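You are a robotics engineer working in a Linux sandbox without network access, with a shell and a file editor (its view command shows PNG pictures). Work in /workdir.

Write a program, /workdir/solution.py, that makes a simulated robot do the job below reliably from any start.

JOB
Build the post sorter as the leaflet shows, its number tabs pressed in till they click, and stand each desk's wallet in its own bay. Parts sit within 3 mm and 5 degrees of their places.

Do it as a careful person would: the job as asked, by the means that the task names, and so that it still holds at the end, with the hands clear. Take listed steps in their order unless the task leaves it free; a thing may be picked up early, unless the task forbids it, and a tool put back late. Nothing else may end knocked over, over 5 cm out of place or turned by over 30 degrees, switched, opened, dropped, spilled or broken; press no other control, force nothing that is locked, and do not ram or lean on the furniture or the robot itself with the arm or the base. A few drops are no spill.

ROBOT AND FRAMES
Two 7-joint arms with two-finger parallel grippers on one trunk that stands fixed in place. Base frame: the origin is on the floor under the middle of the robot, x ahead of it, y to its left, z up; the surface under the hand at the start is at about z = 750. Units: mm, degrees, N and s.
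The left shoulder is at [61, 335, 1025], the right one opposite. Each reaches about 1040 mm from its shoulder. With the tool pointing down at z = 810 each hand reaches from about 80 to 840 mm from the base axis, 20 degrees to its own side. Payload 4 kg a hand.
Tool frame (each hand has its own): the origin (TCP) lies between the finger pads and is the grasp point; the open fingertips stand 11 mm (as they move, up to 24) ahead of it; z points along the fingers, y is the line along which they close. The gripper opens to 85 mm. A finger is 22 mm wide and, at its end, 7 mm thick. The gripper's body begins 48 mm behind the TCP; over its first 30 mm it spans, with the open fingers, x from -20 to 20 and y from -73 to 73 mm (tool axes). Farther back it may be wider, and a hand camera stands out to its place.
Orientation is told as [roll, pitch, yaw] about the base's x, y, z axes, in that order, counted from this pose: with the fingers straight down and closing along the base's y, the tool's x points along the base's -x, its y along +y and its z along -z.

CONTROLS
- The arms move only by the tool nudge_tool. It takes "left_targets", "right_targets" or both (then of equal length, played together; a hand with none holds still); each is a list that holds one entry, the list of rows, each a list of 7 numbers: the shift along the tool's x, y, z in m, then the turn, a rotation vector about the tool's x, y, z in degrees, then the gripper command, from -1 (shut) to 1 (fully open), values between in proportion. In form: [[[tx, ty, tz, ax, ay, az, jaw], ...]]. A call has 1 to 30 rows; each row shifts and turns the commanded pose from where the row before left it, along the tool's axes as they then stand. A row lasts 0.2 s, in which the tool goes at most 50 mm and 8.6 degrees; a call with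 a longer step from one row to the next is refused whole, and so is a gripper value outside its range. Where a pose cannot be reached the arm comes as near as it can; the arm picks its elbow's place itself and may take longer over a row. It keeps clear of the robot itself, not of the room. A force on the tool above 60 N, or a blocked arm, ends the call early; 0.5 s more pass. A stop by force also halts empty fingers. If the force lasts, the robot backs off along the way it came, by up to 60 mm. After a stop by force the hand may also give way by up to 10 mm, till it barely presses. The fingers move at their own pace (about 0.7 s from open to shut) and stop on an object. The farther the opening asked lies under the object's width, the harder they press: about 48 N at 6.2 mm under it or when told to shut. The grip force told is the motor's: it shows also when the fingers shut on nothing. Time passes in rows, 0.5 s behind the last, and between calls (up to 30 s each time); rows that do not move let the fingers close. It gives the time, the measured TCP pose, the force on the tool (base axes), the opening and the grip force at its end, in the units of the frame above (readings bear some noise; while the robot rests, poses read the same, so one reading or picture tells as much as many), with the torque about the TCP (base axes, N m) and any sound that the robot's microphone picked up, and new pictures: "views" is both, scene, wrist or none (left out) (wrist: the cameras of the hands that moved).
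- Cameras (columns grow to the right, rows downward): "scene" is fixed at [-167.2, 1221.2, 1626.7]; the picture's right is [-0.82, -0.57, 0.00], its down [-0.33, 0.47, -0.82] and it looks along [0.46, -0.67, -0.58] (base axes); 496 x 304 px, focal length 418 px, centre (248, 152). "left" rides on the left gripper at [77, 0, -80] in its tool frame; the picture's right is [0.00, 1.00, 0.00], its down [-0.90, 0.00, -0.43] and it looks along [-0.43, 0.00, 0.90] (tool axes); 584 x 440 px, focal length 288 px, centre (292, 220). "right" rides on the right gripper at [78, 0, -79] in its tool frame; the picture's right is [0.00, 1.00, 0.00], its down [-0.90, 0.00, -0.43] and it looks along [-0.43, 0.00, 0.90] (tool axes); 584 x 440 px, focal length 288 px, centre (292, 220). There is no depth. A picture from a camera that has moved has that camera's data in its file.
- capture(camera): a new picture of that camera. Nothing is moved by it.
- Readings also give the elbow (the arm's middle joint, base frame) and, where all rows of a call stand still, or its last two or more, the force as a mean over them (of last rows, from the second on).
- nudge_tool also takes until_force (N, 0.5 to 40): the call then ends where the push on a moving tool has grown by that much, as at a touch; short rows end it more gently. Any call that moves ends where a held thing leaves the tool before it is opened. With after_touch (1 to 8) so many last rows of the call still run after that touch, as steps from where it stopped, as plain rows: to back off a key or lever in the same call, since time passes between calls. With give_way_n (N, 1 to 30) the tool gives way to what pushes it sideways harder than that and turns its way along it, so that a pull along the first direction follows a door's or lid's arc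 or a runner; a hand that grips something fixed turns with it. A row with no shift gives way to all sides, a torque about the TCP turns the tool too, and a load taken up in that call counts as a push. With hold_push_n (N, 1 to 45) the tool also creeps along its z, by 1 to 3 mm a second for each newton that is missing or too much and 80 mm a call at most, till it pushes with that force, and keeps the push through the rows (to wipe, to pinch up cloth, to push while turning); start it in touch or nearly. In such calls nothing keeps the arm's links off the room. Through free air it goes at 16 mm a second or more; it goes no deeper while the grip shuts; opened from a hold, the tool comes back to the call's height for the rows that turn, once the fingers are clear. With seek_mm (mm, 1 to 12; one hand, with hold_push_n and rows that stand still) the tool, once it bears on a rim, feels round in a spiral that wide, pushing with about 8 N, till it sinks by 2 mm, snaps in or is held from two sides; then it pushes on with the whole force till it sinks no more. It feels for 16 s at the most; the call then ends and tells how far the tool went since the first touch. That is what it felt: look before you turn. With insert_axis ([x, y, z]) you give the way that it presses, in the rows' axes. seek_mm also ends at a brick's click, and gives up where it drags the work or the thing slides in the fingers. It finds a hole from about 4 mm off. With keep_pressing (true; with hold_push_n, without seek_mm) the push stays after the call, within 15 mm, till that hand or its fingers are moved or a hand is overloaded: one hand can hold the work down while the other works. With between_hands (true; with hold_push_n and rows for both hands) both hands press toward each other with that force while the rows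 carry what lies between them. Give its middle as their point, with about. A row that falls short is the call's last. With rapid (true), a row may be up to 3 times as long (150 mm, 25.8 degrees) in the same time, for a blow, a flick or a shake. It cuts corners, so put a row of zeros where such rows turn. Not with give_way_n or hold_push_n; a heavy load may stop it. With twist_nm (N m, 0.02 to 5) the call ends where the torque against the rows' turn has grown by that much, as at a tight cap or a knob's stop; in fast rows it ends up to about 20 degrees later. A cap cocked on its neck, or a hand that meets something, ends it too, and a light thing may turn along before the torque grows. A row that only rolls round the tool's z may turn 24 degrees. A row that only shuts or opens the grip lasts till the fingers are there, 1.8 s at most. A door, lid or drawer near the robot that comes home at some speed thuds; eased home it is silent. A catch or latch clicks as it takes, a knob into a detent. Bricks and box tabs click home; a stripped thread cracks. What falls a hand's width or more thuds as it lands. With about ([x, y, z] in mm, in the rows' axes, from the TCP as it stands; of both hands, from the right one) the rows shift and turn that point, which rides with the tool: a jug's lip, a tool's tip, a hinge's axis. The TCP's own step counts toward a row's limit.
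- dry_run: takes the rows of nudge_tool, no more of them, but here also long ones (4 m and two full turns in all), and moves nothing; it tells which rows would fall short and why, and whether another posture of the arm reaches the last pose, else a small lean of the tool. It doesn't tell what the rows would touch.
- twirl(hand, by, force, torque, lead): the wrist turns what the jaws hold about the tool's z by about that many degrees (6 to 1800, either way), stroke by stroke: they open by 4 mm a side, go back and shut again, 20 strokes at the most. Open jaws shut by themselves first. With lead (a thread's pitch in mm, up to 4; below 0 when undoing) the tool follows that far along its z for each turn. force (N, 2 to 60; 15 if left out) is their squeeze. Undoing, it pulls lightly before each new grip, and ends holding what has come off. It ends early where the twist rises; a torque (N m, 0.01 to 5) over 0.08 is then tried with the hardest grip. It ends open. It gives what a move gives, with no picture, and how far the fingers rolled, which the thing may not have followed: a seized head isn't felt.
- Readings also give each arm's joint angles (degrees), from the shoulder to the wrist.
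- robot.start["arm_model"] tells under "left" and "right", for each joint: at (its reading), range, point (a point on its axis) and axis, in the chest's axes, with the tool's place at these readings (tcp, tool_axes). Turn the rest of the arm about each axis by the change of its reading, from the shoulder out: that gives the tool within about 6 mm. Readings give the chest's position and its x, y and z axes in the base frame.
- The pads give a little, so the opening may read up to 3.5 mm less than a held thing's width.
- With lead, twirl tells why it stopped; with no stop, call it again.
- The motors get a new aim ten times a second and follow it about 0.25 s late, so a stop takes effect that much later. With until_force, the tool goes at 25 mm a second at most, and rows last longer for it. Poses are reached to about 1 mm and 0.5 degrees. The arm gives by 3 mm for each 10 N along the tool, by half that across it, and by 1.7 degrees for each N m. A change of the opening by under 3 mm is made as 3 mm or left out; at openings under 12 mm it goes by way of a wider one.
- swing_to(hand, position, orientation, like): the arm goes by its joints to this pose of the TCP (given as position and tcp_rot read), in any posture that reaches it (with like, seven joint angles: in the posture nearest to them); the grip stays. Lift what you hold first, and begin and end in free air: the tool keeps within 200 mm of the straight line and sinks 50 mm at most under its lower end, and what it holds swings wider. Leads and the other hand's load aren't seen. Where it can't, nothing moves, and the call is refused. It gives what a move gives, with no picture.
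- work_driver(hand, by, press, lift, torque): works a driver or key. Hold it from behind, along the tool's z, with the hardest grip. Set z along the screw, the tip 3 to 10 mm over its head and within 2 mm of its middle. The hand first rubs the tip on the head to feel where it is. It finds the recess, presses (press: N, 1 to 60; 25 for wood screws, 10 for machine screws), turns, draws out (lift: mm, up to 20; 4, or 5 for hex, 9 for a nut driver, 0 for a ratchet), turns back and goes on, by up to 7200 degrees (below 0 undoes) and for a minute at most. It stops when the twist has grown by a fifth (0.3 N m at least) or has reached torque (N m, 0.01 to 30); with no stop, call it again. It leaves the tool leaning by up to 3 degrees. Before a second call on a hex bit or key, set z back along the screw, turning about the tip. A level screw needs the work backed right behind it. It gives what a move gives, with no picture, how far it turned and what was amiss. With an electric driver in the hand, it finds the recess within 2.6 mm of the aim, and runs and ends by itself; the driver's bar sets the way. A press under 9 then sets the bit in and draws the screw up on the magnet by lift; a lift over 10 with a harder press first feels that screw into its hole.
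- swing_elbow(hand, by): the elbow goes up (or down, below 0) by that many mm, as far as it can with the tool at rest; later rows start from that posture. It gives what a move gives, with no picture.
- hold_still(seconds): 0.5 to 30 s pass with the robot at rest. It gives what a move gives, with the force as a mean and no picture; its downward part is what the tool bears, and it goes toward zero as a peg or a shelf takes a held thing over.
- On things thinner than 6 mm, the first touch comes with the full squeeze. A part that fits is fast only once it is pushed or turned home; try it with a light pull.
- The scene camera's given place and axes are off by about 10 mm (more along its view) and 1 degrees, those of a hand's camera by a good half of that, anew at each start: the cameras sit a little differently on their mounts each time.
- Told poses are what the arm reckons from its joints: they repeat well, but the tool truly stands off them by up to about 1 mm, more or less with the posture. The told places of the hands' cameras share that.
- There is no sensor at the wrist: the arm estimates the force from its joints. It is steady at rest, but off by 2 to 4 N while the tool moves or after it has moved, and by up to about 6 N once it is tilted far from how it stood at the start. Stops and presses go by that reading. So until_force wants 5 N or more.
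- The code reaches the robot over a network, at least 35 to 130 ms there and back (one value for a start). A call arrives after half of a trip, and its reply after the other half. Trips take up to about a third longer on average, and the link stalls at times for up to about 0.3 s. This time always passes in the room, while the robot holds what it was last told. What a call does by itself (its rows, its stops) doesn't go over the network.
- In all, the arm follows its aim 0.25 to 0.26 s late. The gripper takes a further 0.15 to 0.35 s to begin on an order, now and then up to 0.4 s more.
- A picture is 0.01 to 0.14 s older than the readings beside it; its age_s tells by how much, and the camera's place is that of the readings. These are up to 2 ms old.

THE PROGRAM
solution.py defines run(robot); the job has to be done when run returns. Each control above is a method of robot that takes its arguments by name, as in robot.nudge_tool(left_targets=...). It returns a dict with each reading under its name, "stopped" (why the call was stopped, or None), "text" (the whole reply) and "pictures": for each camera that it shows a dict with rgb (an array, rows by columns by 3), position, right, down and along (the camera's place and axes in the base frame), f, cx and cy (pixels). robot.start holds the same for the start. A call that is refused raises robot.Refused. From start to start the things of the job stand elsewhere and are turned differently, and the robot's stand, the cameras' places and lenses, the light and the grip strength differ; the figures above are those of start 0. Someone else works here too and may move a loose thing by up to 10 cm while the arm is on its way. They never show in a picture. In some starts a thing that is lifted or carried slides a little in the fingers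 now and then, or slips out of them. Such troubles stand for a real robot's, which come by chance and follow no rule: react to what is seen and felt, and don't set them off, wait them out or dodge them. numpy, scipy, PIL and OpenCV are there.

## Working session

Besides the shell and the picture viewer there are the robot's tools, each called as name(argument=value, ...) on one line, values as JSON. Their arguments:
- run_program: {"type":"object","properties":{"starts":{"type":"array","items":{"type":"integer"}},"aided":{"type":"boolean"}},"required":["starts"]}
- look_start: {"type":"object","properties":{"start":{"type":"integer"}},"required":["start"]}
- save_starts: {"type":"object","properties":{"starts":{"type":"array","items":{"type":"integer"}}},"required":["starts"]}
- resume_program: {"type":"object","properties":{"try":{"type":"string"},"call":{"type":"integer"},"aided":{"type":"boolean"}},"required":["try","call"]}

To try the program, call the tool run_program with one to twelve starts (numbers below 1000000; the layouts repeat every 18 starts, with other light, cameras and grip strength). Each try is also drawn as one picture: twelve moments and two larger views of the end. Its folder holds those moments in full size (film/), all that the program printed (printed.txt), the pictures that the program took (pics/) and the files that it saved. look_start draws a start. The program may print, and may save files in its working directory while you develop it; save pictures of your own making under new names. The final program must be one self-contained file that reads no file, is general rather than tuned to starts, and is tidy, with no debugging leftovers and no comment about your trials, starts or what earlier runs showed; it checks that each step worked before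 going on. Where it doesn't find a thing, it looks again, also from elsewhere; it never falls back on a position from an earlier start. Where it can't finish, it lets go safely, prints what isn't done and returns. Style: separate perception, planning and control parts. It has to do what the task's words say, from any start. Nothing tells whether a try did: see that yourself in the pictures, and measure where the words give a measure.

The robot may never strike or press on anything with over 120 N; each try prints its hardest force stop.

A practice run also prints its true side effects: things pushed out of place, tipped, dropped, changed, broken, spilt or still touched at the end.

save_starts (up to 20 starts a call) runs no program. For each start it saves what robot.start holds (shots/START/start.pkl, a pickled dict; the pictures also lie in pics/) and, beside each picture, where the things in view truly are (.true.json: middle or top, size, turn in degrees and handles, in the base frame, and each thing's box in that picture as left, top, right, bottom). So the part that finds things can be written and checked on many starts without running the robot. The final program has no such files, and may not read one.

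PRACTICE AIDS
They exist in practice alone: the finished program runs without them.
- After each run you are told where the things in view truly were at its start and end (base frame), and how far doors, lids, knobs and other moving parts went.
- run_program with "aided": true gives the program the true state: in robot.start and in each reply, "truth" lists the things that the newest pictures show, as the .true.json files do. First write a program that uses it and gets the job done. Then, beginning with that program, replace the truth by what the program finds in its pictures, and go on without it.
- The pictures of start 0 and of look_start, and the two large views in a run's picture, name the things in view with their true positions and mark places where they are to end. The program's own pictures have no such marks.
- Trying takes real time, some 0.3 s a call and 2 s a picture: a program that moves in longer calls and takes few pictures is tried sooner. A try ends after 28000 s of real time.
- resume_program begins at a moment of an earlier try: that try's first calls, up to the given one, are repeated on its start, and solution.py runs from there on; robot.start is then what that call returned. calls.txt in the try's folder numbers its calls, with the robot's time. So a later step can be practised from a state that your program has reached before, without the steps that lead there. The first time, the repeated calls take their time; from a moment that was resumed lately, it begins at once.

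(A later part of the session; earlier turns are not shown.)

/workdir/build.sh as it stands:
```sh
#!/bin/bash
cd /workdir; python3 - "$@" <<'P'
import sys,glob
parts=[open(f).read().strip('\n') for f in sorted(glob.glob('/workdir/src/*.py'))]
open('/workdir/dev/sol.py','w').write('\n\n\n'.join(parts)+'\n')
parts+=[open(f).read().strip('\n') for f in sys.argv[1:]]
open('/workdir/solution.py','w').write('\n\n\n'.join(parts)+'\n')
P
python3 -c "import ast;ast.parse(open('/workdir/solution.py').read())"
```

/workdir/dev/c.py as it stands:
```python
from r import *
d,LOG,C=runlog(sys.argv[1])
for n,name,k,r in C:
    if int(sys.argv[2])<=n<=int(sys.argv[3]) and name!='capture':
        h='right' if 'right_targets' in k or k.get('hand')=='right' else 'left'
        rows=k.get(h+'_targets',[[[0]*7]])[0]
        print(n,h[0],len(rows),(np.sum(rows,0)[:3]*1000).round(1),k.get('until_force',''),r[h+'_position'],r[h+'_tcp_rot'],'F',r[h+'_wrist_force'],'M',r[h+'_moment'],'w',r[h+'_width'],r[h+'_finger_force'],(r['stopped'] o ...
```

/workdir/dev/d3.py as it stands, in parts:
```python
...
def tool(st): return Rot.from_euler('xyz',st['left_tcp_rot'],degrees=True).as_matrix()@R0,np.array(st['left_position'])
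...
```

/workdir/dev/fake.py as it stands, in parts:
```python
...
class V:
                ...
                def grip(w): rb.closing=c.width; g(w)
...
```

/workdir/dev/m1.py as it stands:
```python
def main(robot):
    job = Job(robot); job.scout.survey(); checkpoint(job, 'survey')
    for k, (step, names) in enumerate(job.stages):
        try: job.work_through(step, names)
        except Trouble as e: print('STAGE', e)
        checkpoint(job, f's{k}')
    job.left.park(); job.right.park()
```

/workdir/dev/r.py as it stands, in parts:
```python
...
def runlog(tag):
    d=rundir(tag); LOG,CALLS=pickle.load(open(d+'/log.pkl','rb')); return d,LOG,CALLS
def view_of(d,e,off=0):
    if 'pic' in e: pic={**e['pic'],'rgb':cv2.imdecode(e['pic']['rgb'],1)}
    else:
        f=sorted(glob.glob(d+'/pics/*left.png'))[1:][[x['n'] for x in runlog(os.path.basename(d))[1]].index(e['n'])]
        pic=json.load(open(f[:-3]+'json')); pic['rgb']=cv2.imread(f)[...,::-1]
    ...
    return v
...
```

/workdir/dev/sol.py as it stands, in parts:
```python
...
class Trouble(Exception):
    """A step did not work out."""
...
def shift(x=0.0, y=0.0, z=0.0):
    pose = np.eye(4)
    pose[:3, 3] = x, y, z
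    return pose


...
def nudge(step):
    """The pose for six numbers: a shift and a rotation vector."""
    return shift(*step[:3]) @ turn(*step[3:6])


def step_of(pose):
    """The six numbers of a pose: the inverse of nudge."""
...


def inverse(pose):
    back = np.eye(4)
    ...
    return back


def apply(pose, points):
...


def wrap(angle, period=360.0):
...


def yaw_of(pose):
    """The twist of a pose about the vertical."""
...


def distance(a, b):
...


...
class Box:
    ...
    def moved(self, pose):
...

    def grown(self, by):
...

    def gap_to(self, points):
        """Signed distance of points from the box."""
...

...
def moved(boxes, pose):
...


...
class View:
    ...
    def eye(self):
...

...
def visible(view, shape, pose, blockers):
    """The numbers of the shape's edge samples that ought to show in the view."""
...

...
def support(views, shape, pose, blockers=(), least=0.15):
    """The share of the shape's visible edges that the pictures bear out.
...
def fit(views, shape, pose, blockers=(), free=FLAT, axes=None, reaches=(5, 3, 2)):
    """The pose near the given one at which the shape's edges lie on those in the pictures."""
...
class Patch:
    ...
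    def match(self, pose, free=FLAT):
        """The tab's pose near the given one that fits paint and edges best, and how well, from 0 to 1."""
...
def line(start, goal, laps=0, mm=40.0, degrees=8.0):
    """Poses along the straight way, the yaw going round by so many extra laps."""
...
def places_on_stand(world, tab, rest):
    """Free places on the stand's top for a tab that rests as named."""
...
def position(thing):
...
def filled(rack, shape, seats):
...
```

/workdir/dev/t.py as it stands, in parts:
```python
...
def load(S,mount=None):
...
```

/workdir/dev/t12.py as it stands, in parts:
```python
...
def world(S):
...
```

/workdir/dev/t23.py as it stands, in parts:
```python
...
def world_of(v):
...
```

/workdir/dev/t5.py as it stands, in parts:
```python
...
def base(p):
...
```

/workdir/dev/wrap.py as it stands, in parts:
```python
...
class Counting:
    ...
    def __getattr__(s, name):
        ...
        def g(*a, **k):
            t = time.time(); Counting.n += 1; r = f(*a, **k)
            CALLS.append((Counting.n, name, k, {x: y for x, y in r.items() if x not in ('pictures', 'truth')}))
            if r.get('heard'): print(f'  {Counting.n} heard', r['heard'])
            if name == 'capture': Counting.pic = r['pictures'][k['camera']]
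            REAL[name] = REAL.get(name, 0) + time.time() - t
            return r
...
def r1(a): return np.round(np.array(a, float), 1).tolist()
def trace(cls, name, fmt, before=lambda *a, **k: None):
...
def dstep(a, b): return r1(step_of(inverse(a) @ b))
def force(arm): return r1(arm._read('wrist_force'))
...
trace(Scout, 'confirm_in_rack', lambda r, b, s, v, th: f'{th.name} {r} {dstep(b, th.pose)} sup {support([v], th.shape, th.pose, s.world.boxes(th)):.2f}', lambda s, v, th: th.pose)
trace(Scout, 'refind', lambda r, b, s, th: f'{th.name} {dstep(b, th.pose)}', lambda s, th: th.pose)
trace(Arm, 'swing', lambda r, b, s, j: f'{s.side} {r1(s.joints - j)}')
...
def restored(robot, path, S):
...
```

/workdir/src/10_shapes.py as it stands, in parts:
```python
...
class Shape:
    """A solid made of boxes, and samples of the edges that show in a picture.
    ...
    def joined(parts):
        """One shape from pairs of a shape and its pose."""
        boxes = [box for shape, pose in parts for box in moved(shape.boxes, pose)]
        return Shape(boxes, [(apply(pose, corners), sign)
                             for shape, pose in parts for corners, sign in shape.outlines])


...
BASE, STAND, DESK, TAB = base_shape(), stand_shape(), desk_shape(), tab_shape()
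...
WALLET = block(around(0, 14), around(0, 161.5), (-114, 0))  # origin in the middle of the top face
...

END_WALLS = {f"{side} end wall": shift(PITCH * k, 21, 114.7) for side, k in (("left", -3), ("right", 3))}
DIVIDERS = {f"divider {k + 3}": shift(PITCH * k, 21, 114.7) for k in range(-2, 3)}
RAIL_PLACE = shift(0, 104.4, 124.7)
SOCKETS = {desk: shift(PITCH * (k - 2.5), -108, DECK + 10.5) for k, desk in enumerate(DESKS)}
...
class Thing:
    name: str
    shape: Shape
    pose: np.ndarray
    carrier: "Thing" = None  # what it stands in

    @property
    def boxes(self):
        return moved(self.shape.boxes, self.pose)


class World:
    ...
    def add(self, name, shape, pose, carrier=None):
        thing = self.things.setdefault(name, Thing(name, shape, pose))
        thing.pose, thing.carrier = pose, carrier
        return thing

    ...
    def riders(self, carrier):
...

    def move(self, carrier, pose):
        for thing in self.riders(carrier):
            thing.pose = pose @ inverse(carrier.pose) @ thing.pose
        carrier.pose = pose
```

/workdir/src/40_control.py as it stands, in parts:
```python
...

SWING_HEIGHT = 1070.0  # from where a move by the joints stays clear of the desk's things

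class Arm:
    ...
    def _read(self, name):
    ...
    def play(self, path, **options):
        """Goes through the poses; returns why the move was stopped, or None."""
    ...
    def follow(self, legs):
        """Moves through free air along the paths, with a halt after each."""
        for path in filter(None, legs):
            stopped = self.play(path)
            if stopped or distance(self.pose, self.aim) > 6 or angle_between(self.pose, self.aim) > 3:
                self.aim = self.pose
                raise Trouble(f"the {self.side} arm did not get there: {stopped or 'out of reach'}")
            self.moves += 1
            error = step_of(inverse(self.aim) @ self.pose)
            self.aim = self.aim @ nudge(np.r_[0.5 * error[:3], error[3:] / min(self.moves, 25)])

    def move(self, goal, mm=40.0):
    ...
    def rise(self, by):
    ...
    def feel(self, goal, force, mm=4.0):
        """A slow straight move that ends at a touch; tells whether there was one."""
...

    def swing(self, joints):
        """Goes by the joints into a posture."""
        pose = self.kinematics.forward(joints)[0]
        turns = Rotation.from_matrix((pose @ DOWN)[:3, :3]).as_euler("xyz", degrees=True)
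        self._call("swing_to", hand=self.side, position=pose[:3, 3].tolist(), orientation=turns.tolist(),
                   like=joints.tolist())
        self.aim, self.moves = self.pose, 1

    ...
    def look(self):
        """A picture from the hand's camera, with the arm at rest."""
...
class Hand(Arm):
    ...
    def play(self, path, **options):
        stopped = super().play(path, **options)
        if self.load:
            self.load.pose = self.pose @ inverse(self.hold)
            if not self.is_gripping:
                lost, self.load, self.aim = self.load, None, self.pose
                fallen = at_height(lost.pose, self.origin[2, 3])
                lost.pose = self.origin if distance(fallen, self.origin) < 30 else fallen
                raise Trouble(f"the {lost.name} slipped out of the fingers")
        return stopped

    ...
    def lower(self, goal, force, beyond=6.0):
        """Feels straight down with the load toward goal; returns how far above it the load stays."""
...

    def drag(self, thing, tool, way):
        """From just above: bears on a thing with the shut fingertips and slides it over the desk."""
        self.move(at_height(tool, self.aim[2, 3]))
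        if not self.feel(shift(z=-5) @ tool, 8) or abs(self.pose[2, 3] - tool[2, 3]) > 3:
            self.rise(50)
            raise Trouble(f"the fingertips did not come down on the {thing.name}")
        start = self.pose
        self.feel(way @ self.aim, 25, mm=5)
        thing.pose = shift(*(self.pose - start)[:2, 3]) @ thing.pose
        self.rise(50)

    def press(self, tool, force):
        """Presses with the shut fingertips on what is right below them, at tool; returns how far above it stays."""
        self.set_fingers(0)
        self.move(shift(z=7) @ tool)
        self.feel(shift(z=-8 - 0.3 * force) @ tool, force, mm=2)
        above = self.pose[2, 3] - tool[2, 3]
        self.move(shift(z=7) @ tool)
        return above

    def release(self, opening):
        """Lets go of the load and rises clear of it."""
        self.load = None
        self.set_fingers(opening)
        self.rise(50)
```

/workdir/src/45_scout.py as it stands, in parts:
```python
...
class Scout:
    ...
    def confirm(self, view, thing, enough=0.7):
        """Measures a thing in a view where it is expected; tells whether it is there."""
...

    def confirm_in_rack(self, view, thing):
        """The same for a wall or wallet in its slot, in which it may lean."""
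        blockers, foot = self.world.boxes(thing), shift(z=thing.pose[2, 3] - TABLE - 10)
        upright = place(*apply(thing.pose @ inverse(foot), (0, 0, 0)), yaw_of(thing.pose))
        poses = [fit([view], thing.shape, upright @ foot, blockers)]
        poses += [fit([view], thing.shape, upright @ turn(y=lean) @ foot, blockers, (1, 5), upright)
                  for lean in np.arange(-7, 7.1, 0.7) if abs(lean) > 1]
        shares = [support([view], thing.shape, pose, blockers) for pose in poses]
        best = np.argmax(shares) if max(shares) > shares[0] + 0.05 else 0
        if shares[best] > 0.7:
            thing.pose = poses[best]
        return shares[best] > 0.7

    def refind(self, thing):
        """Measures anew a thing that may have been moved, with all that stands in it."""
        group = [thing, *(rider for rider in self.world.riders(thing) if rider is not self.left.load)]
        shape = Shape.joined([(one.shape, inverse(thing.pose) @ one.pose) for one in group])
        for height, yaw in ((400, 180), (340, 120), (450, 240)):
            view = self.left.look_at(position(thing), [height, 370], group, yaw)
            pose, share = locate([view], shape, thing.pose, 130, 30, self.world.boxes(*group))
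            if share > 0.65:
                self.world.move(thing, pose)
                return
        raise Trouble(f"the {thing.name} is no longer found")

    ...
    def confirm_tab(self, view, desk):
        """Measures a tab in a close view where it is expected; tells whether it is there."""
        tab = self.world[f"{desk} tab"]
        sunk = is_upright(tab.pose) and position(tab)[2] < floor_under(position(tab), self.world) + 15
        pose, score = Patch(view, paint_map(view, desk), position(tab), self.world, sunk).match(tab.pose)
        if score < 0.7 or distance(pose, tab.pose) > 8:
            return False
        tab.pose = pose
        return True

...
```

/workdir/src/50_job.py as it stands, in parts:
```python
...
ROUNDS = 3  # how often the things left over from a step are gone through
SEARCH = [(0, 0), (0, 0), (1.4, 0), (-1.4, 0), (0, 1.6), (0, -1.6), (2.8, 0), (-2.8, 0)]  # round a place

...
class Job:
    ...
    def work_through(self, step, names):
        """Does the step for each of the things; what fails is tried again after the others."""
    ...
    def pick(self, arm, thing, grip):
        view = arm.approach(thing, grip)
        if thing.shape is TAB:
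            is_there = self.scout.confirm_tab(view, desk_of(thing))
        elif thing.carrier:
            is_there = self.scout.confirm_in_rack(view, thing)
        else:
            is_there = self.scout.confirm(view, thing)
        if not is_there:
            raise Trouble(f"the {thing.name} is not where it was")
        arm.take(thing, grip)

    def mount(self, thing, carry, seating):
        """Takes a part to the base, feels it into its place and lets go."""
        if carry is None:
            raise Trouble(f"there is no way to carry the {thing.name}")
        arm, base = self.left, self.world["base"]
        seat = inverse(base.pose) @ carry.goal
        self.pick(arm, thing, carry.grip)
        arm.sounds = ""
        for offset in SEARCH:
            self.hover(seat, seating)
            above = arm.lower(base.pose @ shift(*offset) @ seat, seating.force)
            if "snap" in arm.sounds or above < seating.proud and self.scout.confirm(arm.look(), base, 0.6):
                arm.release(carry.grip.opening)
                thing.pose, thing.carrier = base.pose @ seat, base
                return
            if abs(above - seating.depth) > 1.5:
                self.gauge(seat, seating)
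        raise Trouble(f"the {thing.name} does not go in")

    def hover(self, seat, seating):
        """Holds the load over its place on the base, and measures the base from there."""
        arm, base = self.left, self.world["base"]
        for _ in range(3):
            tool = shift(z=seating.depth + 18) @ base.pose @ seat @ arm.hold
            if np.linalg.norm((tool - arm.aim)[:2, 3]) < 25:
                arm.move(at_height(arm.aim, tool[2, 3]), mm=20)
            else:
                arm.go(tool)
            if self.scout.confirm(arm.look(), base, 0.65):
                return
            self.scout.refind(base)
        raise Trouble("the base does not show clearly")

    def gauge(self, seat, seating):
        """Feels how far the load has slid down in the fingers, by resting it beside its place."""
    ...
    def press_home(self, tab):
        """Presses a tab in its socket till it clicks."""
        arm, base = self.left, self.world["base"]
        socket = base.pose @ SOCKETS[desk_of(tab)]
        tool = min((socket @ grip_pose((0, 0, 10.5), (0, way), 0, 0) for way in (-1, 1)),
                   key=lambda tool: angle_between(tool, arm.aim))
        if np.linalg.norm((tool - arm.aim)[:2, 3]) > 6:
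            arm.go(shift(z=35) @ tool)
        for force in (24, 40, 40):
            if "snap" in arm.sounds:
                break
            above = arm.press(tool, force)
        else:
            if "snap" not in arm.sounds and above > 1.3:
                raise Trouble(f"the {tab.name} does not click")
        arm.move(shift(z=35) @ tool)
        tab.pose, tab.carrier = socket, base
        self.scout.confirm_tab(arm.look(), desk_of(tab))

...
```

```bash
cd /workdir/dev && cat > holds.py <<'P'
from r import *
import re
for tag in sys.argv[1:]:
    d,LOG,C=runlog(tag); C={c[0]:c for c in C}; T=open(d+'/trace.txt').read().split('\n'); out=[]
    for l in T:
        m=re.match(r'  (\d+) take (.*) (left|right) tilt',l)
        if not m: continue
        n0=int(m[1]); h=m[3]; n=n0; t0=C[n0][3]['time']; p0=np.array(C[n0][3][h+'_position']); way=0; last=p0
        while n+1 in C:
            n+=1; r=C[n][3]
            if C[n][1]=='capture': continue
            p=np.array(r[h+'_position']); way+=np.linalg.norm(p-last); last=p
            lost='left the tool' in (r['stopped'] or '')
            if lost or r[h+'_finger_force']<8: break
        s=f"{m[2].replace(' ','')[:4]}{m[2][-3:]}:{r['time']-t0:.0f}s"
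        if lost:
            rows=np.array(C[n][2][h+'_targets'][0]); s+=f" LOST(call {n} {r['stopped'][11:17]}/{len(rows)} dz={p[2]-p0[2]:.0f} z={p[2]:.0f} dxy={np.linalg.norm((p-p0)[:2]):.0f} {[C[k][3].get('heard') for k in (n,n+1) if k in C]})"
        out.append(s)
    print(tag,' '.join(out))
P
python3 holds.py 019_start0 018_start0; grep -v "confirm base" ../runs/019_start0/trace.txt | cut -c1-100 | awk '/checkpoint s3/{f=1} f' | grep -v "swing\|refind base" | awk '{ if ($2=="lower") printf "%s:%s ", $1,$4; else print }' | head -40;  python3 c.py 019_start0 672 675 | cut -c1-210; python3 c.py 019_start0 878 897 | cut -c1-200
```

```text
019_start0 leftall:12s righall:14s divir 1:12s divir 2:12s divir 3:1s LOST(call 151 row 5 /6 dz=116 z=969 dxy=1 [None, None]) divir 3:12s divir 4:23s divir 5:36s divir 5:35s divir 5:35s divir 5:35s divir 5:35s divir 5:36s railail:14s redttab:14s redttab:15s redttab:85s redttab:4s LOST(call 596 row 10/14 dz=66 z=870 dxy=264 [None, 'thud']) orantab:14s orantab:10s orantab:12s yelltab:4s LOST(call 674 row 8 /8 dz=155 z=931 dxy=191 ['thud', None]) greetab:10s greetab:6s greetab:6s greetab:7s greetab:7s greetab:6s greetab:6s greetab:6s greetab:7s greetab:6s bluetab:14s bluetab:36s yelltab:7s greetab:6s greetab:6s greetab:7s greetab:7s greetab:6s greetab:6s greetab:6s greetab:6s greetab:1s greetab:10s redwlet:147s redwlet:145s oranlet:114s yelllet:16s greelet:16s bluelet:15s purplet:51s redwlet:151s redwlet:145s redwlet:2s LOST(call 2088 row 7 /7 dz=175 z=1050 dxy=1 ['thud', None])
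018_start0 leftall:12s righall:13s divir 1:12s divir 2:2s LOST(call 131 row 6 /6 dz=128 z=982 dxy=1 [None, None]) divir 4:13s divir 5:12s
== checkpoint s3 call 1425 t=2315.6
  1433 confirm_in_rack red wallet True [-0.2, -0.7, 0.0, 0.0, 0.0, 0.0] sup 0.88
  1435 take red wallet left tilt 0 w 13.7/14.0 cost 4 off [-0.0, -0.0, 0.3, 0.0, -0.1, -0.0] t=2339
1442:0.7 1449:0.6 1455:0.0 1462:-0.3 1467:0.1 1474:0.0 1479:0.0 1486:-0.2 1492:0.2 1499:-0.1 1504:0.0 1511:0.1 1516:-0.1 1523:-0.2 1528:0.4 1535:0.1 red wallet: the red wallet does not go in
1540:-0.5   1545 refind rack of wallets [0.0, -0.1, 0.0, 0.0, 0.0, -0.0]
  1549 confirm_in_rack red wallet True [-0.2, 0.6, -0.0, 0.0, -0.1, -0.0] sup 0.93
  1551 take red wallet left tilt 0 w 13.7/14.0 cost 4 off [-0.4, 0.0, -0.2, -0.0, -0.0, 0.0] t=2499
1557:-0.1 1564:-0.3 1569:0.2 1576:-0.2 1581:0.4 1588:0.1 1594:0.4 1601:0.1 1606:11.5 1611:-0.2 1616:0.2 1623:-0.2 1629:0.3 1636:0.0 1641:0.3 1648:0.0 red wallet: the red wallet does not go in
1653:0.1   1659 confirm_in_rack orange wallet True [0.0, -0.4, 0.0, 0.0, 0.0, 0.0] sup 0.91
  1661 take orange wallet left tilt 0 w 13.7/14.0 cost 4 off [0.1, -0.0, -0.0, -0.0, 0.0, 0.0] t=265
1668:0.4 1675:0.3 1680:-0.1 1687:-0.2 1692:0.2 1699:0.1 1704:0.2 1711:-0.1 1717:0.2 1724:-0.1 1729:0.1 1736:-0.1 1741:0.0   1747 confirm orange wallet False [0.0, 0.0, 0.0, 0.0, 0.0, 0.0] sup 0.43
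  1750 confirm_in_rack yellow wallet True [-0.3, -0.3, 0.0, 0.0, 0.0, -0.0] sup 0.91
  1752 take yellow wallet left tilt 0 w 13.7/14.0 cost 4 off [-0.5, 0.0, -0.6, -0.0, -0.0, 0.0] t=27
1759:0.6   1765 confirm yellow wallet True [-0.1, -0.4, 0.0, 0.0, 0.0, 0.1] sup 0.98
  1768 confirm_in_rack green wallet True [-0.2, -0.5, 0.0, 0.0, 0.0, 0.0] sup 0.91
  1770 take green wallet left tilt 0 w 13.7/14.0 cost 4 off [-1.0, 0.0, -0.4, -0.0, 0.0, 0.0] t=2805
1777:0.8   1783 confirm green wallet True [-0.2, -0.8, 0.0, 0.0, 0.0, -0.1] sup 0.96
  1786 confirm_in_rack blue wallet True [-0.2, -0.5, 0.0, 0.0, 0.0, 0.0] sup 0.92
  1788 take blue wallet left tilt 0 w 13.2/14.0 cost 4 off [0.2, 0.0, -0.7, -0.0, -0.1, 0.0] t=2831
1795:0.3   1801 confirm blue wallet True [0.1, 0.8, 0.0, 0.0, 0.0, -0.4] sup 0.82
  1804 confirm_in_rack purple wallet True [-0.2, -0.4, 0.0, 0.0, 0.0, -0.0] sup 0.96
  1806 take purple wallet left tilt 0 w 13.2/14.0 cost 4 off [-0.5, -0.0, -0.7, -0.0, -0.0, -0.0] t=
1814:0.2 1821:-0.1 1826:0.4 1833:0.0 1839:0.1   1845 confirm purple wallet True [-2.8, 0.4, 0.0, 0.0, 0.0, 0.0] sup 0.97
  1848 refind rack of wallets [0.3, -0.2, 0.0, 0.0, 0.0, -0.0]
  1851 confirm_in_rack red wallet True [-0.2, -0.7, -0.0, 0.1, 0.0, -0.1] sup 0.97
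  1853 take red wallet left tilt 0 w 13.7/14.0 cost 4 off [1.0, -0.0, -0.8, -0.0, -0.1, -0.0] t=2921
1861:-0.4 1868:-0.6 1873:0.1 1880:-4.3 1886:-4.3 1893:-4.5 1899:-4.3 1906:-4.4 1912:-4.5 1919:-4.5 1925:-4.6 1932:-4.4 1938:-4.5 1945:-4.7 1951:-4.6 1958:-5.0 red wallet: the red wallet does not go in
1962:-1.2   1967 refind rack of wallets [-0.2, 0.1, 0.0, 0.0, 0.0, 0.0]
  1971 confirm_in_rack red wallet True [0.0, -0.2, 0.0, -0.1, -0.0, -0.0] sup 0.84
  1973 take red wallet left tilt 0 w 13.7/14.0 cost 4 off [-0.2, 0.0, -0.1, 0.0, 0.0, -0.0] t=3085
1980:2.0 1987:1.5 1992:0.3 1999:0.0 2004:0.1 2011:0.0 2016:0.0 2023:-0.1 2028:0.0 2035:-0.2 2040:0.2 2047:-0.1 2052:0.3 2059:0.0 2064:0.2 2071:0.0 red wallet: the red wallet does not go in
2076:1.2   2081 refind rack of wallets [-0.2, 0.1, 0.0, 0.0, 0.0, 0.0]
  2085 confirm_in_rack red wallet True [-0.2, 0.4, 0.0, -0.0, 0.1, -0.1] sup 0.89
  2087 take red wallet left tilt 0 w 13.7/14.0 cost 4 off [0.4, 0.0, -0.3, 0.0, 0.0, 0.0] t=3242
  2088 heard thud
red wallet: the red wallet slipped out of the fingers
red wallet: the rack of wallets is no longer found
STAGE no try did for: red wallet
== checkpoint s4 call 2096 t=3253.3
672 l 1 [0. 0. 0.]  [310.0, -194.6, 776.3] [0.0, -0.4, -125.0] F [0.0, 0.0, 2.8] M [-0.04, 0.3, -0.15] w 34.0 47.2  
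673 l 6 [   0.     0.  -154.1]  [309.8, -194.5, 929.8] [0.0, -0.4, -125.0] F [-2.0, -1.3, -0.1] M [0.3, -0.17, -0.13] w 34.0 46.8  
674 l 8 [178.2 -96.   -0.7]  [331.2, -4.7, 930.9] [0.2, -0.6, -124.1] F [-0.9, -2.6, 2.9] M [0.43, -0.03, -0.12] w 25.9 0.7 stopped in row 8 (left hand): the held thing left the tool; the comman thud
675 r 1 [0. 0. 0.]  [380.0, -637.3, 1098.7] [0.1, 0.1, 135.9] F [0.7, 0.3, 1.0] M [0.33, 0.15, -0.02] w 46.4 0.0  
878 r 1 [0. 0. 0.]  [507.9, -189.4, 839.7] [0.0, 3.9, -90.0] F [0.3, -0.3, 1.5] M [0.19, 0.14, 0.06] w 0.0 34.5  
880 r 1 [-0.1  0.4 -0. ]  [507.9, -189.5, 839.7] [0.0, 3.9, -90.0] F [0.3, -0.3, 1.5] M [0.19, 0.17, 0.06] w 0.0 33.9  
881 r 16 [-4.   0.2 54.9] 8 [508.8, -189.7, 788.4] [0.2, 3.8, -89.9] F [0.1, -1.0, 8.0] M [0.21, 0.21, 0.26] w 0.0 37.5  
882 r 2 [  3.5   0.  -49.9]  [508.4, -190.1, 834.9] [0.1, 3.9, -90.0] F [-0.3, 0.0, 0.7] M [0.18, 0.04, -0.04] w 0.0 34.5  
883 r 3 [  6.6   0.  -95.1]  [507.9, -190.3, 930.5] [0.1, 3.9, -90.0] F [0.5, 0.0, 0.0] M [0.33, 0.11, -0.09] w 0.0 34.4  
884 r 15 [-43.5 -29.4 -17. ]  [449.7, -206.5, 940.5] [-0.1, 12.2, 179.9] F [2.0, 1.2, 1.0] M [0.07, 0.44, 0.09] w 0.0 34.3  
885 r 1 [0. 0. 0.]  [449.7, -206.5, 940.3] [-0.1, 12.1, -180.0] F [2.0, 1.2, 1.0] M [0.09, 0.45, 0.09] w 0.0 33.8  
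887 r 6 [  27.    -0.  -126.5]  [449.8, -206.1, 1070.2] [-0.1, 12.1, -180.0] F [-0.2, 0.5, -0.5] M [0.27, -0.16, -0.12] w 0.0 34.4  
888 r 1 [0 0 0]  [380.1, -637.5, 1099.0] [0.0, 0.0, 136.1] F [0.2, 2.1, 0.5] M [0.06, 0.05, -0.05] w 0.0 33.7  
889 r 20 [ 208.3 -298.8  120.4]  [509.3, -189.1, 990.1] [0.0, 3.6, -90.2] F [0.6, 0.1, 1.4] M [0.08, -0.14, 0.02] w 0.0 33.4  
890 r 6 [-11.   -0.8 150.2]  [508.3, -189.9, 839.2] [-0.3, 4.1, -89.8] F [0.6, -0.3, 1.7] M [0.18, 0.23, -0.03] w 0.0 34.0  
891 r 1 [0. 0. 0.]  [508.3, -190.1, 839.6] [-0.3, 4.1, -89.8] F [0.5, -0.7, 1.8] M [0.32, 0.21, 0.01] w 0.0 34.2  
893 r 1 [-0.2 -0.3 -0. ]  [508.3, -190.1, 839.6] [-0.3, 4.1, -89.8] F [0.5, -0.7, 1.8] M [0.32, 0.21, 0.0] w 0.0 34.2  
894 r 16 [-3.9 -0.2 54.9] 8 [507.9, -191.0, 788.6] [0.1, 4.3, -89.8] F [1.0, 1.7, 1.5] M [0.01, 0.26, 0.04] w 0.0 37.9 stopped in row 16 (right hand): the force on the tool changed by as mu 
895 r 12 [ 16.4 -45.1   1.2] 25 [462.5, -174.2, 788.6] [0.1, 4.3, -89.8] F [2.2, 0.0, 0.9] M [0.38, 0.21, 0.01] w 0.0 33.5  
896 r 2 [  3.5  -0.1 -49.9]  [462.3, -174.4, 838.9] [0.2, 4.4, -89.9] F [-1.1, -0.1, -0.5] M [0.23, -0.16, 0.02] w 0.0 34.4  
897 r 1 [0. 0. 0.]  [462.2, -174.4, 838.5] [0.1, 4.4, -89.8] F [-1.1, -0.1, -0.5] M [0.23, -0.17, 0.02] w 0.0 33.8  
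```

```bash
cd /workdir
cd dev && python3 r.py 019_start4 3 0.85 base,wall,divider 196 454 1122 1536 1563 1713 2>&1 | tail -3; grep "confirm base" ../runs/019_start4/trace.txt | awk '{printf "%s:%s ", $1,$NF}' | cut -c1-100
```

```text
    n,*c=a.split(':'); ims.append(overlay(view_of(d,L[int(n)]),None if names=='*' else names.split(','),sc,tuple(map(int,c[0].split(','))) if c else None))
                                                    ~^^^^^^^^
KeyError: 1713
76:0.98 80:0.97 96:1.00 100:0.94 117:0.92 121:0.94 137:0.92 141:0.92 157:0.83 160:0.86 176:0.88 180:
```

```bash
cd /workdir/dev && python3 r.py 019_start4 3 0.85 base,wall,divider 196 454 1122 1536 1563 1606 2>&1 | tail -3; grep "confirm base" ../runs/019_start4/trace.txt | awk '$1>1520 && $1<1720 {printf "%s:%s ", $1,$NF}'
```

```text
    n,*c=a.split(':'); ims.append(overlay(view_of(d,L[int(n)]),None if names=='*' else names.split(','),sc,tuple(map(int,c[0].split(','))) if c else None))
                                                    ~^^^^^^^^
KeyError: 1606
1532:0.74 1536:0.59 1539:0.75 1544:0.71 1549:0.57 1563:0.48 1569:0.66 1575:0.63 1580:0.32 1583:0.51 1589:0.67 1595:0.63 1600:0.70 1604:0.43 1607:0.64 1613:0.66 1618:0.68 1622:0.28 1625:0.66 1630:0.77 1635:0.61 1649:0.84 1654:0.75 1668:0.99 1673:0.97 1687:0.96 1692:0.73 1706:0.76 1711:0.31 1714:0.57 
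```

```bash
cd /workdir/dev && python3 r.py 019_start4 3 0.85 base,wall,divider 196 454 1122 1536 1563 1711 2>&1 | tail -3
```

```text
(no output)
```

View /workdir/v/a.png

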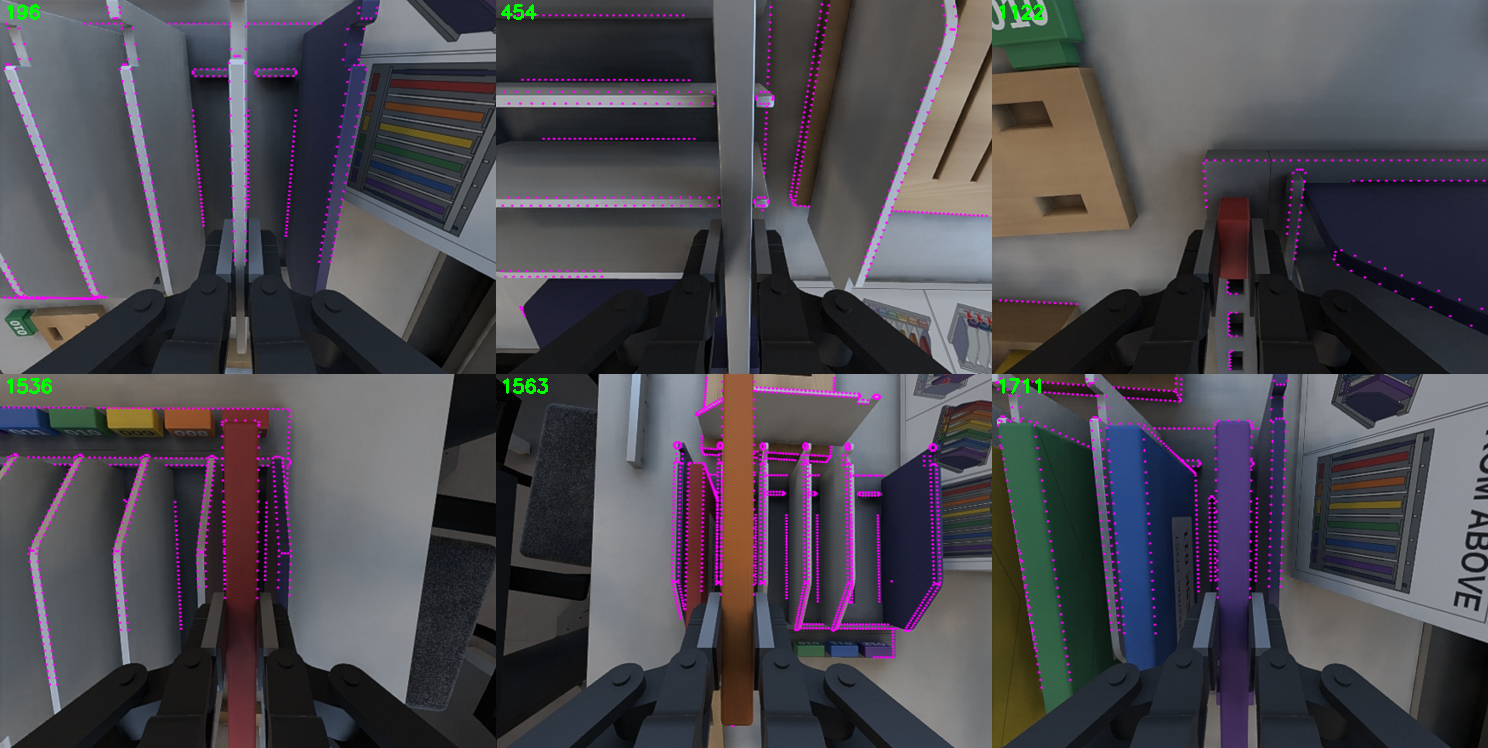

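```bash
cd /workdir && python3 - <<'P'
def sub(f,a,b,cnt=1):
    s=open(f).read(); assert a in s,(f,a); open(f,'w').write(s.replace(a,b,cnt))
sub('src/10_shapes.py','''        """One shape from pairs of a shape and its pose."""
        boxes = [box for shape, pose in parts for box in moved(shape.boxes, pose)]
        return Shape(boxes, [(apply(pose, corners), sign)
                             for shape, pose in parts for corners, sign in shape.outlines])
''','''        """One shape from pairs of a shape and its pose, without the outlines of holes that are filled."""
        boxes, outlines = [], []
        for shape, pose in parts[::-1]:
            for corners, sign in shape.outlines:
                corners = apply(pose, corners)
                if all(box.gap_to(corners).max() > 1.5 for box in boxes):
                    outlines.append((corners, sign))
            boxes += moved(shape.boxes, pose)
        return Shape(boxes, outlines)
''')
P
./build.sh dev/wrap.py dev/m1.py; cd dev; cat > t28.py <<'P'
from t23 import *
import re
def job(a):
    tag,n=a
    v=view_of(*L[tag][n]); w=world_of(v); base=w['base']; ref=REF[tag]
    seats={**END_WALLS,**DIVIDERS}
    parts=[(BASE,np.eye(4))]; grp=[base]
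    for k,t in w.things.items():
        if k==v.load: continue
        rel=inverse(base.pose)@t.pose
        if k in seats and distance(rel,seats[k])<4: parts.append((t.shape,seats[k])); grp.append(t)
        if k=='rail' and distance(rel,RAIL_PLACE)<4: parts.append((t.shape,rel)); grp.append(t)
    sh=Shape.joined(parts); bl=[b.grown(1) for b in w.boxes(*grp)]
    p=fit([v],sh,ref,bl); d=step_of(inverse(ref)@p)
    at=apply(inverse(ref),v.tool[:3,3]); off=apply(inverse(ref)@p,at)-at
    return f"{n} {str(v.load)[:4]}{str(v.load)[-1]} z{v.tool[2,3]:.0f} ({off[0]:.1f},{off[1]:.1f},{d[5]:.1f}) s{support([v],sh,p,bl,least=0.04):.2f} n{len(visible(v,sh,p,bl))}"
L={};REF={};todo=[]
for tag in('019_start4','019_start0'):
    d,LOG,C=runlog(tag); L[tag]={e['n']:(d,e) for e in LOG}
    REF[tag]=[e for e in LOG if e['load']][0]['things']['base'][0]
    seen={}
    for e in LOG:
        if e['load'] and np.linalg.norm(e['tool'][:2,3]-REF[tag][:2,3])<190:
            seen[e['load']]=seen.get(e['load'],0)+1
            if seen[e['load']]<=2: todo.append((tag,e['n']))
from multiprocessing import Pool
R=Pool(2).map(job,todo)
for i in range(0,len(R),4): print(' | '.join(R[i:i+4]))
P
OMP_NUM_THREADS=1 python3 t28.py
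```

```text
76 leftl z886 (-0.1,0.1,-0.0) s0.99 n575 | 80 leftl z855 (-0.2,-0.1,-0.0) s0.98 n497 | 96 righl z888 (0.1,-0.2,-0.1) s1.00 n570 | 100 righl z856 (-0.1,-0.3,-0.1) s0.95 n459
117 divi1 z888 (-0.2,-0.2,0.0) s0.97 n590 | 121 divi1 z856 (-0.1,-0.2,0.0) s0.96 n535 | 137 divi2 z887 (-0.1,-0.1,-0.0) s0.93 n574 | 141 divi2 z855 (-0.1,0.0,-0.0) s0.95 n452
157 divi3 z888 (0.1,-0.6,0.0) s0.88 n525 | 160 divi3 z856 (-0.4,-0.2,-0.1) s0.88 n334 | 176 divi4 z887 (-0.1,-0.7,0.0) s0.85 n462 | 180 divi4 z856 (-0.1,0.0,-0.1) s0.86 n235
196 divi5 z887 (-0.1,-0.2,0.0) s0.80 n335 | 200 divi5 z1056 (-0.1,-0.1,-0.1) s0.95 n1030 | 440 raill z915 (0.4,-0.3,-0.2) s0.82 n382 | 445 raill z915 (0.4,-0.1,-0.1) s0.81 n387
1110 red b z829 (0.6,-0.1,-0.1) s0.80 n141 | 1114 red b z1056 (-0.1,-0.1,-0.0) s0.96 n1059 | 1216 oranb z830 (-0.5,0.5,-0.2) s0.76 n185 | 1262 yellb z828 (-1.5,0.7,-0.4) s0.85 n158
1266 yellb z803 (-1.2,0.2,-0.3) s0.85 n129 | 1315 greeb z830 (-1.9,0.3,-0.4) s0.94 n188 | 1320 greeb z830 (-1.9,0.3,-0.5) s0.90 n188 | 1381 blueb z830 (-1.8,-0.2,-0.4) s0.93 n194
1385 blueb z804 (-1.8,-0.2,-0.5) s0.73 n152 | 1434 purpb z829 (-1.1,-0.4,-0.2) s0.92 n160 | 1437 purpb z804 (-1.2,-0.6,-0.2) s0.90 n124 | 1532 red t z1006 (-0.8,0.7,-0.2) s0.91 n725
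1536 red t z893 (-0.7,0.9,-0.2) s0.84 n353 | 1563 orant z999 (-0.1,0.2,-0.3) s0.95 n701 | 1566 orant z1056 (-0.7,0.8,-0.3) s0.95 n771 | 1649 yellt z1005 (-0.8,0.3,-0.3) s0.94 n687
1654 yellt z893 (-0.7,0.7,-0.2) s0.88 n317 | 1668 greet z1007 (-0.7,0.7,-0.3) s0.96 n571 | 1673 greet z894 (-0.6,0.1,-0.3) s0.90 n354 | 1687 bluet z1006 (-0.7,0.2,-0.3) s0.96 n514
1692 bluet z894 (-0.8,0.0,-0.4) s0.90 n223 | 1706 purpt z1006 (-0.7,-0.8,-0.2) s0.96 n415 | 1711 purpt z894 (-0.9,-0.8,-0.3) s0.80 n171 | 76 leftl z888 (0.4,-0.2,-0.2) s1.00 n647
79 leftl z855 (0.3,0.4,-0.2) s0.96 n517 | 95 righl z887 (0.2,-0.6,-0.2) s0.98 n658 | 99 righl z855 (0.4,-0.6,-0.1) s0.90 n521 | 116 divi1 z887 (0.4,0.0,-0.1) s0.96 n622
120 divi1 z855 (0.4,-0.1,-0.1) s0.91 n539 | 136 divi2 z888 (0.3,0.0,-0.2) s0.93 n636 | 139 divi2 z856 (0.3,-0.3,-0.2) s0.86 n480 | 165 divi3 z887 (0.4,-0.6,-0.1) s0.85 n607
169 divi3 z855 (0.4,-0.6,-0.2) s0.85 n382 | 185 divi4 z886 (0.3,-0.7,-0.1) s0.80 n553 | 190 divi4 z887 (0.4,-0.6,-0.2) s0.88 n562 | 215 divi5 z887 (0.1,-0.9,-0.2) s0.87 n441
219 divi5 z1056 (0.2,-0.4,-0.2) s0.90 n1100 | 461 raill z916 (0.8,-1.1,-0.2) s0.83 n594 | 465 raill z881 (0.1,-2.0,-0.1) s0.71 n315 | 509 red b z828 (0.2,0.7,-0.1) s0.94 n152
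513 red b z1056 (0.2,-0.7,-0.2) s0.85 n1299 | 638 oranb z830 (-0.6,-0.6,-0.0) s0.92 n188 | 642 oranb z805 (-0.7,-0.6,-0.1) s0.89 n150 | 833 blueb z829 (-0.5,-0.5,-0.1) s0.94 n225
838 blueb z829 (-0.6,-0.6,-0.2) s0.92 n220 | 1440 red t z1004 (0.8,-0.7,-0.1) s0.82 n959 | 1444 red t z892 (0.4,-0.5,-0.1) s0.86 n398 | 1666 orant z1004 (0.6,-0.9,-0.2) s0.82 n1019
1670 orant z892 (0.6,-1.0,-0.1) s0.82 n467 | 1757 yellt z1005 (0.4,-1.1,-0.2) s0.83 n1084 | 1761 yellt z892 (0.2,-0.9,-0.2) s0.76 n540 | 1775 greet z1005 (0.4,-1.1,-0.1) s0.81 n999
1779 greet z892 (0.3,-1.4,-0.2) s0.74 n510 | 1793 bluet z1005 (0.2,-1.3,-0.2) s0.81 n850 | 1797 bluet z892 (0.0,-1.5,-0.1) s0.67 n368 | 1811 purpt z1004 (-0.1,-1.8,-0.2) s0.84 n641
1816 purpt z892 (0.2,-0.7,-0.1) s0.57 n272
```

```bash
cd /workdir/dev && cat > t29.py <<'P'
from t23 import *
d,LOG,C=runlog('019_start0'); L={e['n']:e for e in LOG}
for n in (712,724,736):
    v=view_of(d,L[n]); w=world_of(v); st=w['stand'].pose
    print(n,{k[:3]:(apply(inverse(st),position(t)).round().tolist()) for k,t in w.things.items() if 'tab' in k}, len(places_on_stand(w,w['green tab'],'upright')), yaw_of(inverse(st)@w['green tab'].pose).round())
print(st[:3,3].round(), yaw_of(st), apply(inverse(w['desk'].pose),st[:3,3]).round(), w['desk'].pose[:3,3].round())
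P
python3 t29.py; python3 r.py 019_start0 3 0.85 tab 597 657 663 712 879 898 2>&1 | tail -1; python3 r.py 019_start0 3 0.85 tab 657 663 712 879 892 898
```

```text
712 {'red': [296.0, -6.0, 34.0], 'ora': [374.0, -5.0, 30.0], 'yel': [21.0, 0.0, 7.0], 'gre': [-33.0, -0.0, 34.0], 'blu': [127.0, 14.0, 7.0], 'pur': [-165.0, -191.0, 7.0]} 12 -60.0
724 {'red': [296.0, -6.0, 34.0], 'ora': [374.0, -5.0, 30.0], 'yel': [21.0, 0.0, 7.0], 'gre': [-33.0, -0.0, 34.0], 'blu': [127.0, 14.0, 7.0], 'pur': [-165.0, -191.0, 7.0]} 12 -60.0
736 {'red': [296.0, -6.0, 34.0], 'ora': [374.0, -5.0, 30.0], 'yel': [21.0, 0.0, 7.0], 'gre': [-33.0, -0.0, 34.0], 'blu': [127.0, 14.0, 7.0], 'pur': [-165.0, -191.0, 7.0]} 12 -60.0
[330. -27. 750.] 85.93807785900651 [100. 234.   0.] [ 213. -253.  750.]
KeyError: 597
```

View /workdir/v/a.png

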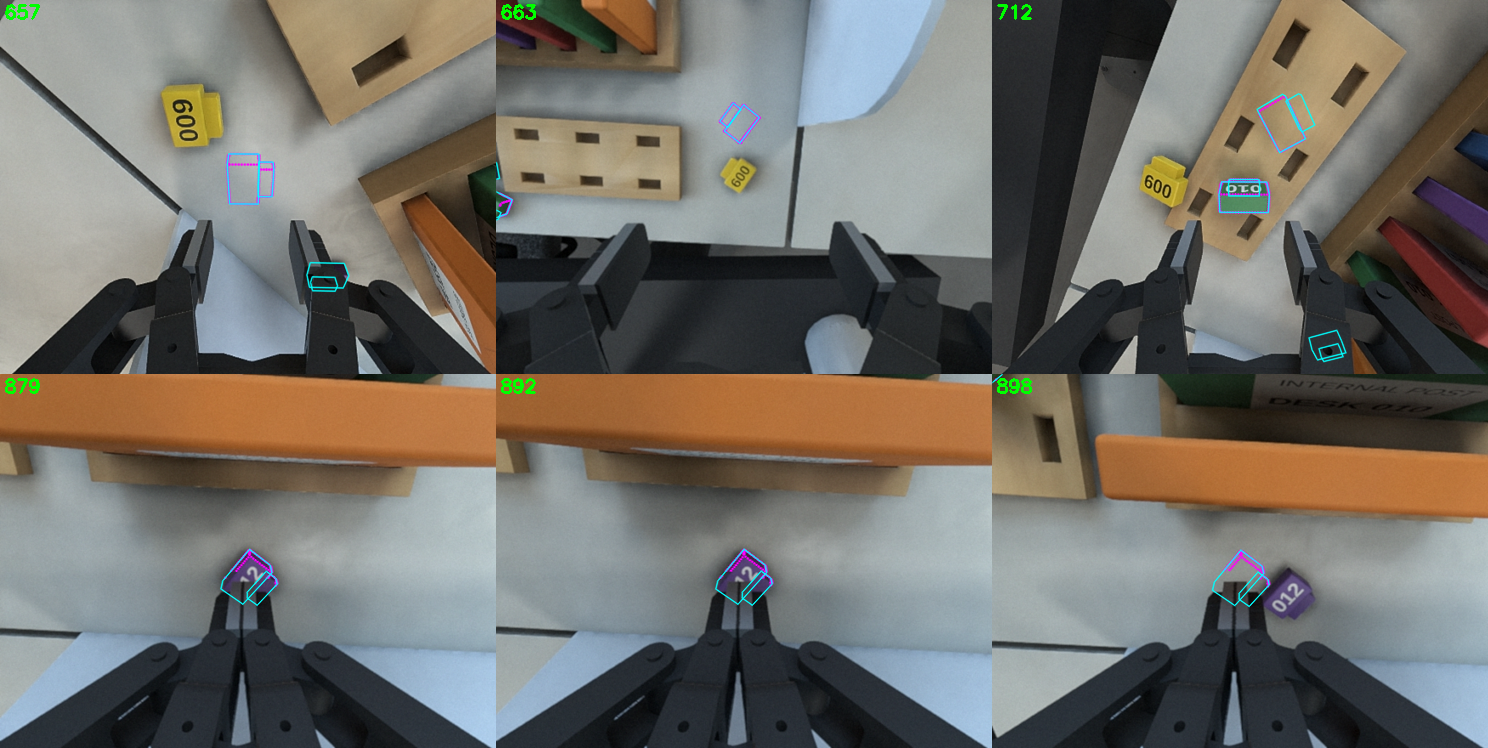

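```bash
cd /workdir && cat > dev/ed.py <<'P'
def sub(f,a,b,cnt=1):
    f='/workdir/'+f; s=open(f).read(); assert a in s,(f,a); open(f,'w').write(s.replace(a,b,cnt))
def cut(f,a,b,new=''):
    f='/workdir/'+f; s=open(f).read(); i=s.index(a); j=s.index(b,i) if b else len(s); open(f,'w').write(s[:i]+new+s[j:])
P
PYTHONPATH=dev python3 - <<'P'
from ed import *
S='src/10_shapes.py'
sub(S,'PITCH * k, 21, 114.7','PITCH * k, 20.6, 114.7',2)
sub(S,'shift(0, 104.4, 124.7)','shift(0, 103.9, 124.7)')
sub(S,'''    carrier: "Thing" = None  # what it stands in
''','''    carrier: "Thing" = None  # what it stands in
    is_lost: bool = False  # then pose tells only where to look first
''')
sub(S,'''        return moved(self.shape.boxes, self.pose)
''','''        return [] if self.is_lost else moved(self.shape.boxes, self.pose)
''')
sub(S,'thing.pose, thing.carrier = pose, carrier','thing.pose, thing.carrier, thing.is_lost = pose, carrier, False')
sub(S,'''    def move(self, carrier, pose):''','''    def shape_of(self, group):
        """The shape of several things together, in the frame of the first."""
        return Shape.joined([(thing.shape, inverse(group[0].pose) @ thing.pose) for thing in group])

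    def move(self, carrier, pose):''')
C='src/45_scout.py'
sub(C,'''    def confirm_in_rack(''','''    def confirm_sorter(self, view):
        """The same for the base with the walls and the rail on it, which hide most of its edges."""
        base = self.world["base"]
        group = [base, *(rider for rider in self.world.riders(base) if rider.shape not in (TAB, WALLET))]
        shape, blockers = self.world.shape_of(group), [box.grown(1) for box in self.world.boxes(*group)]
        pose = fit([view], shape, base.pose, blockers)
        if support([view], shape, pose, blockers, least=0.03) < 0.55:
            return False
        self.world.move(base, pose)
        return True

    def confirm_in_rack(''')
sub(C,'''        shape = Shape.joined([(one.shape, inverse(thing.pose) @ one.pose) for one in group])
''','''        shape = self.world.shape_of(group)
''')
sub(C,'''        if score < 0.7 or distance(pose, tab.pose) > 8:
            return False
        tab.pose = pose
''','''        if score < 0.7 or distance(pose, tab.pose) > 8:
            return False
        tab.pose, tab.is_lost = pose, False
''')
K='src/40_control.py'
sub(K,'''                lost.pose = self.origin if distance(fallen, self.origin) < 30 else fallen
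''','''                lost.pose = self.origin if distance(fallen, self.origin) < 30 else fallen
                lost.is_lost = lost.shape is TAB
''')
sub(K,'''            self.aim = self.aim @ nudge(np.r_[0.5 * error[:3], error[3:] / min(self.moves, 25)])
''','''            share = 0.5 if distance(self.pose, self.aim) < 1.6 else 1  # small errors are partly stiction
            self.aim = self.aim @ nudge(np.r_[share * error[:3], error[3:] / min(self.moves, 25)])
''')
sub(K,'''    def swing(self, joints):''','''    def push(self, path, force, **options):
        """Goes through the poses while pushing along the fingers with that force; then eases off."""
        self.play(path, hold_push_n=force, **options)
        print("  push", self.reading["text"].split("chest axes")[1].split("\\n", 1)[-1], r1(self._read("wrist_force")), r1(self.pose[:3, 3]))
        reached = self.pose
        self.aim = reached @ shift(z=GIVE * force)
        self.play([reached])
        print("  eased", r1(self._read("wrist_force")), r1(self.pose[:3, 3]))

    def swing(self, joints):''')
sub(K,'''SWING_HEIGHT = 1070.0''','''GIVE = 0.3  # of the arm along the fingers, in mm for each N
SWING_HEIGHT = 1070.0''')
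cut(K,'''        if not self.feel(shift(z=-5) @ tool, 8)''','''        thing.pose = shift(*(self''','''        self.feel(shift(z=-6) @ tool, 7)
        if abs(self.pose[2, 3] - tool[2, 3]) > 3:
            self.rise(50)
            raise Trouble(f"the fingertips did not come down on the {thing.name}")
        start = self.pose
        self.push(3 * [self.aim] + line(self.aim, way @ self.aim, mm=10), 8)
''')
cut(K,'''        self.move(shift(z=7) @ tool)
        self.feel(shift(z=-8''','''    def release''','''        self.move(shift(z=7) @ tool)
        self.feel(shift(z=-3) @ tool, 6, mm=3)
        self.push(8 * [self.aim], force)
        above = self.pose[2, 3] - tool[2, 3]
        self.rise(10)
        return above

''')
sub(K,'''    def drag(self''','''    def seek(self, goal, force):
        """Feels round for the hole on whose rim the load bears; returns how far above goal the load stays."""
        self.push(2 * [self.aim], force, seek_mm=3, insert_axis=(-self.aim[2, :3]).tolist())
        return self.load.pose[2, 3] - goal[2, 3]

    def drag(self''')
J='src/50_job.py'
cut(J,'''        for offset in SEARCH:''','''    def hover(''','''        for offset in SEARCH:
            self.hover(seat, seating)
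            goal = base.pose @ shift(*offset) @ seat
            above = arm.lower(goal, seating.force)
            if "snap" not in arm.sounds and above > seating.proud:
                above = arm.seek(goal, seating.force)
            if "snap" in arm.sounds or -4 < above <= seating.proud:
                arm.release(carry.grip.opening)
                thing.pose, thing.carrier = base.pose @ seat, base
                return
            if abs(above - seating.depth) > 1.5:
                self.gauge(seat, seating)
        raise Trouble(f"the {thing.name} does not go in")

''')
sub(J,'self.scout.confirm(arm.look(), base, 0.65)','self.scout.confirm_sorter(arm.look())')
sub(J,'[(0, 0), (0, 0), (1.4, 0), (-1.4, 0), (0, 1.6), (0, -1.6), (2.8, 0), (-2.8, 0)]','[(0, 0), (0, 0), (1.5, 1), (-1.5, -1), (-1.5, 1.5), (1.5, -1.5)]')
sub(J,'''        if not is_there:
''','''        if not is_there:
            thing.is_lost = thing.shape is TAB
''')
sub(J,'for force in (24, 40, 40)','for force in (25, 45, 45)')
W='dev/wrap.py'
sub(W,"trace(Scout, 'refind'","""trace(Scout, 'confirm_sorter', lambda r, b, s, v: f'{r} {dstep(b, s.world["base"].pose)}', lambda s, v: s.world['base'].pose)
trace(Hand, 'seek', lambda r, b, s, goal, *a, **k: f'above {r:.1f} err {dstep(goal, s.load.pose)} F {force(s)} {s.sounds} t={s.reading["time"]-b:.1f}', lambda s, *a: s.reading['time'])
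trace(Scout, 'refind'""")
sub(W,"""            if r.get('heard')""","""            if r.get('time', 0) > Counting.limit: raise RuntimeError('dev time limit')
            if r.get('heard')""")
sub(W,"    n = 0\n","    n = 0; limit = 1700\n")
P
cat > dev/m2.py <<'P'
def main(robot):
    S = 4 if robot.start['time'] > 115 else 0
    print('==', robot.start['time'])
    job = restored(robot, f'/workdir/runs/019_start{S}/ck_survey.pkl', S); Counting.limit = 600
    step, names = job.stages[3]
    job.work_through(step, names[::-1])
P
./build.sh dev/wrap.py dev/m2.py; grep checkpoint runs/019_start*/trace.txt | grep survey
```

```text
runs/019_start0/trace.txt:== checkpoint survey call 62 t=116.9
runs/019_start4/trace.txt:== checkpoint survey call 62 t=115.7
```

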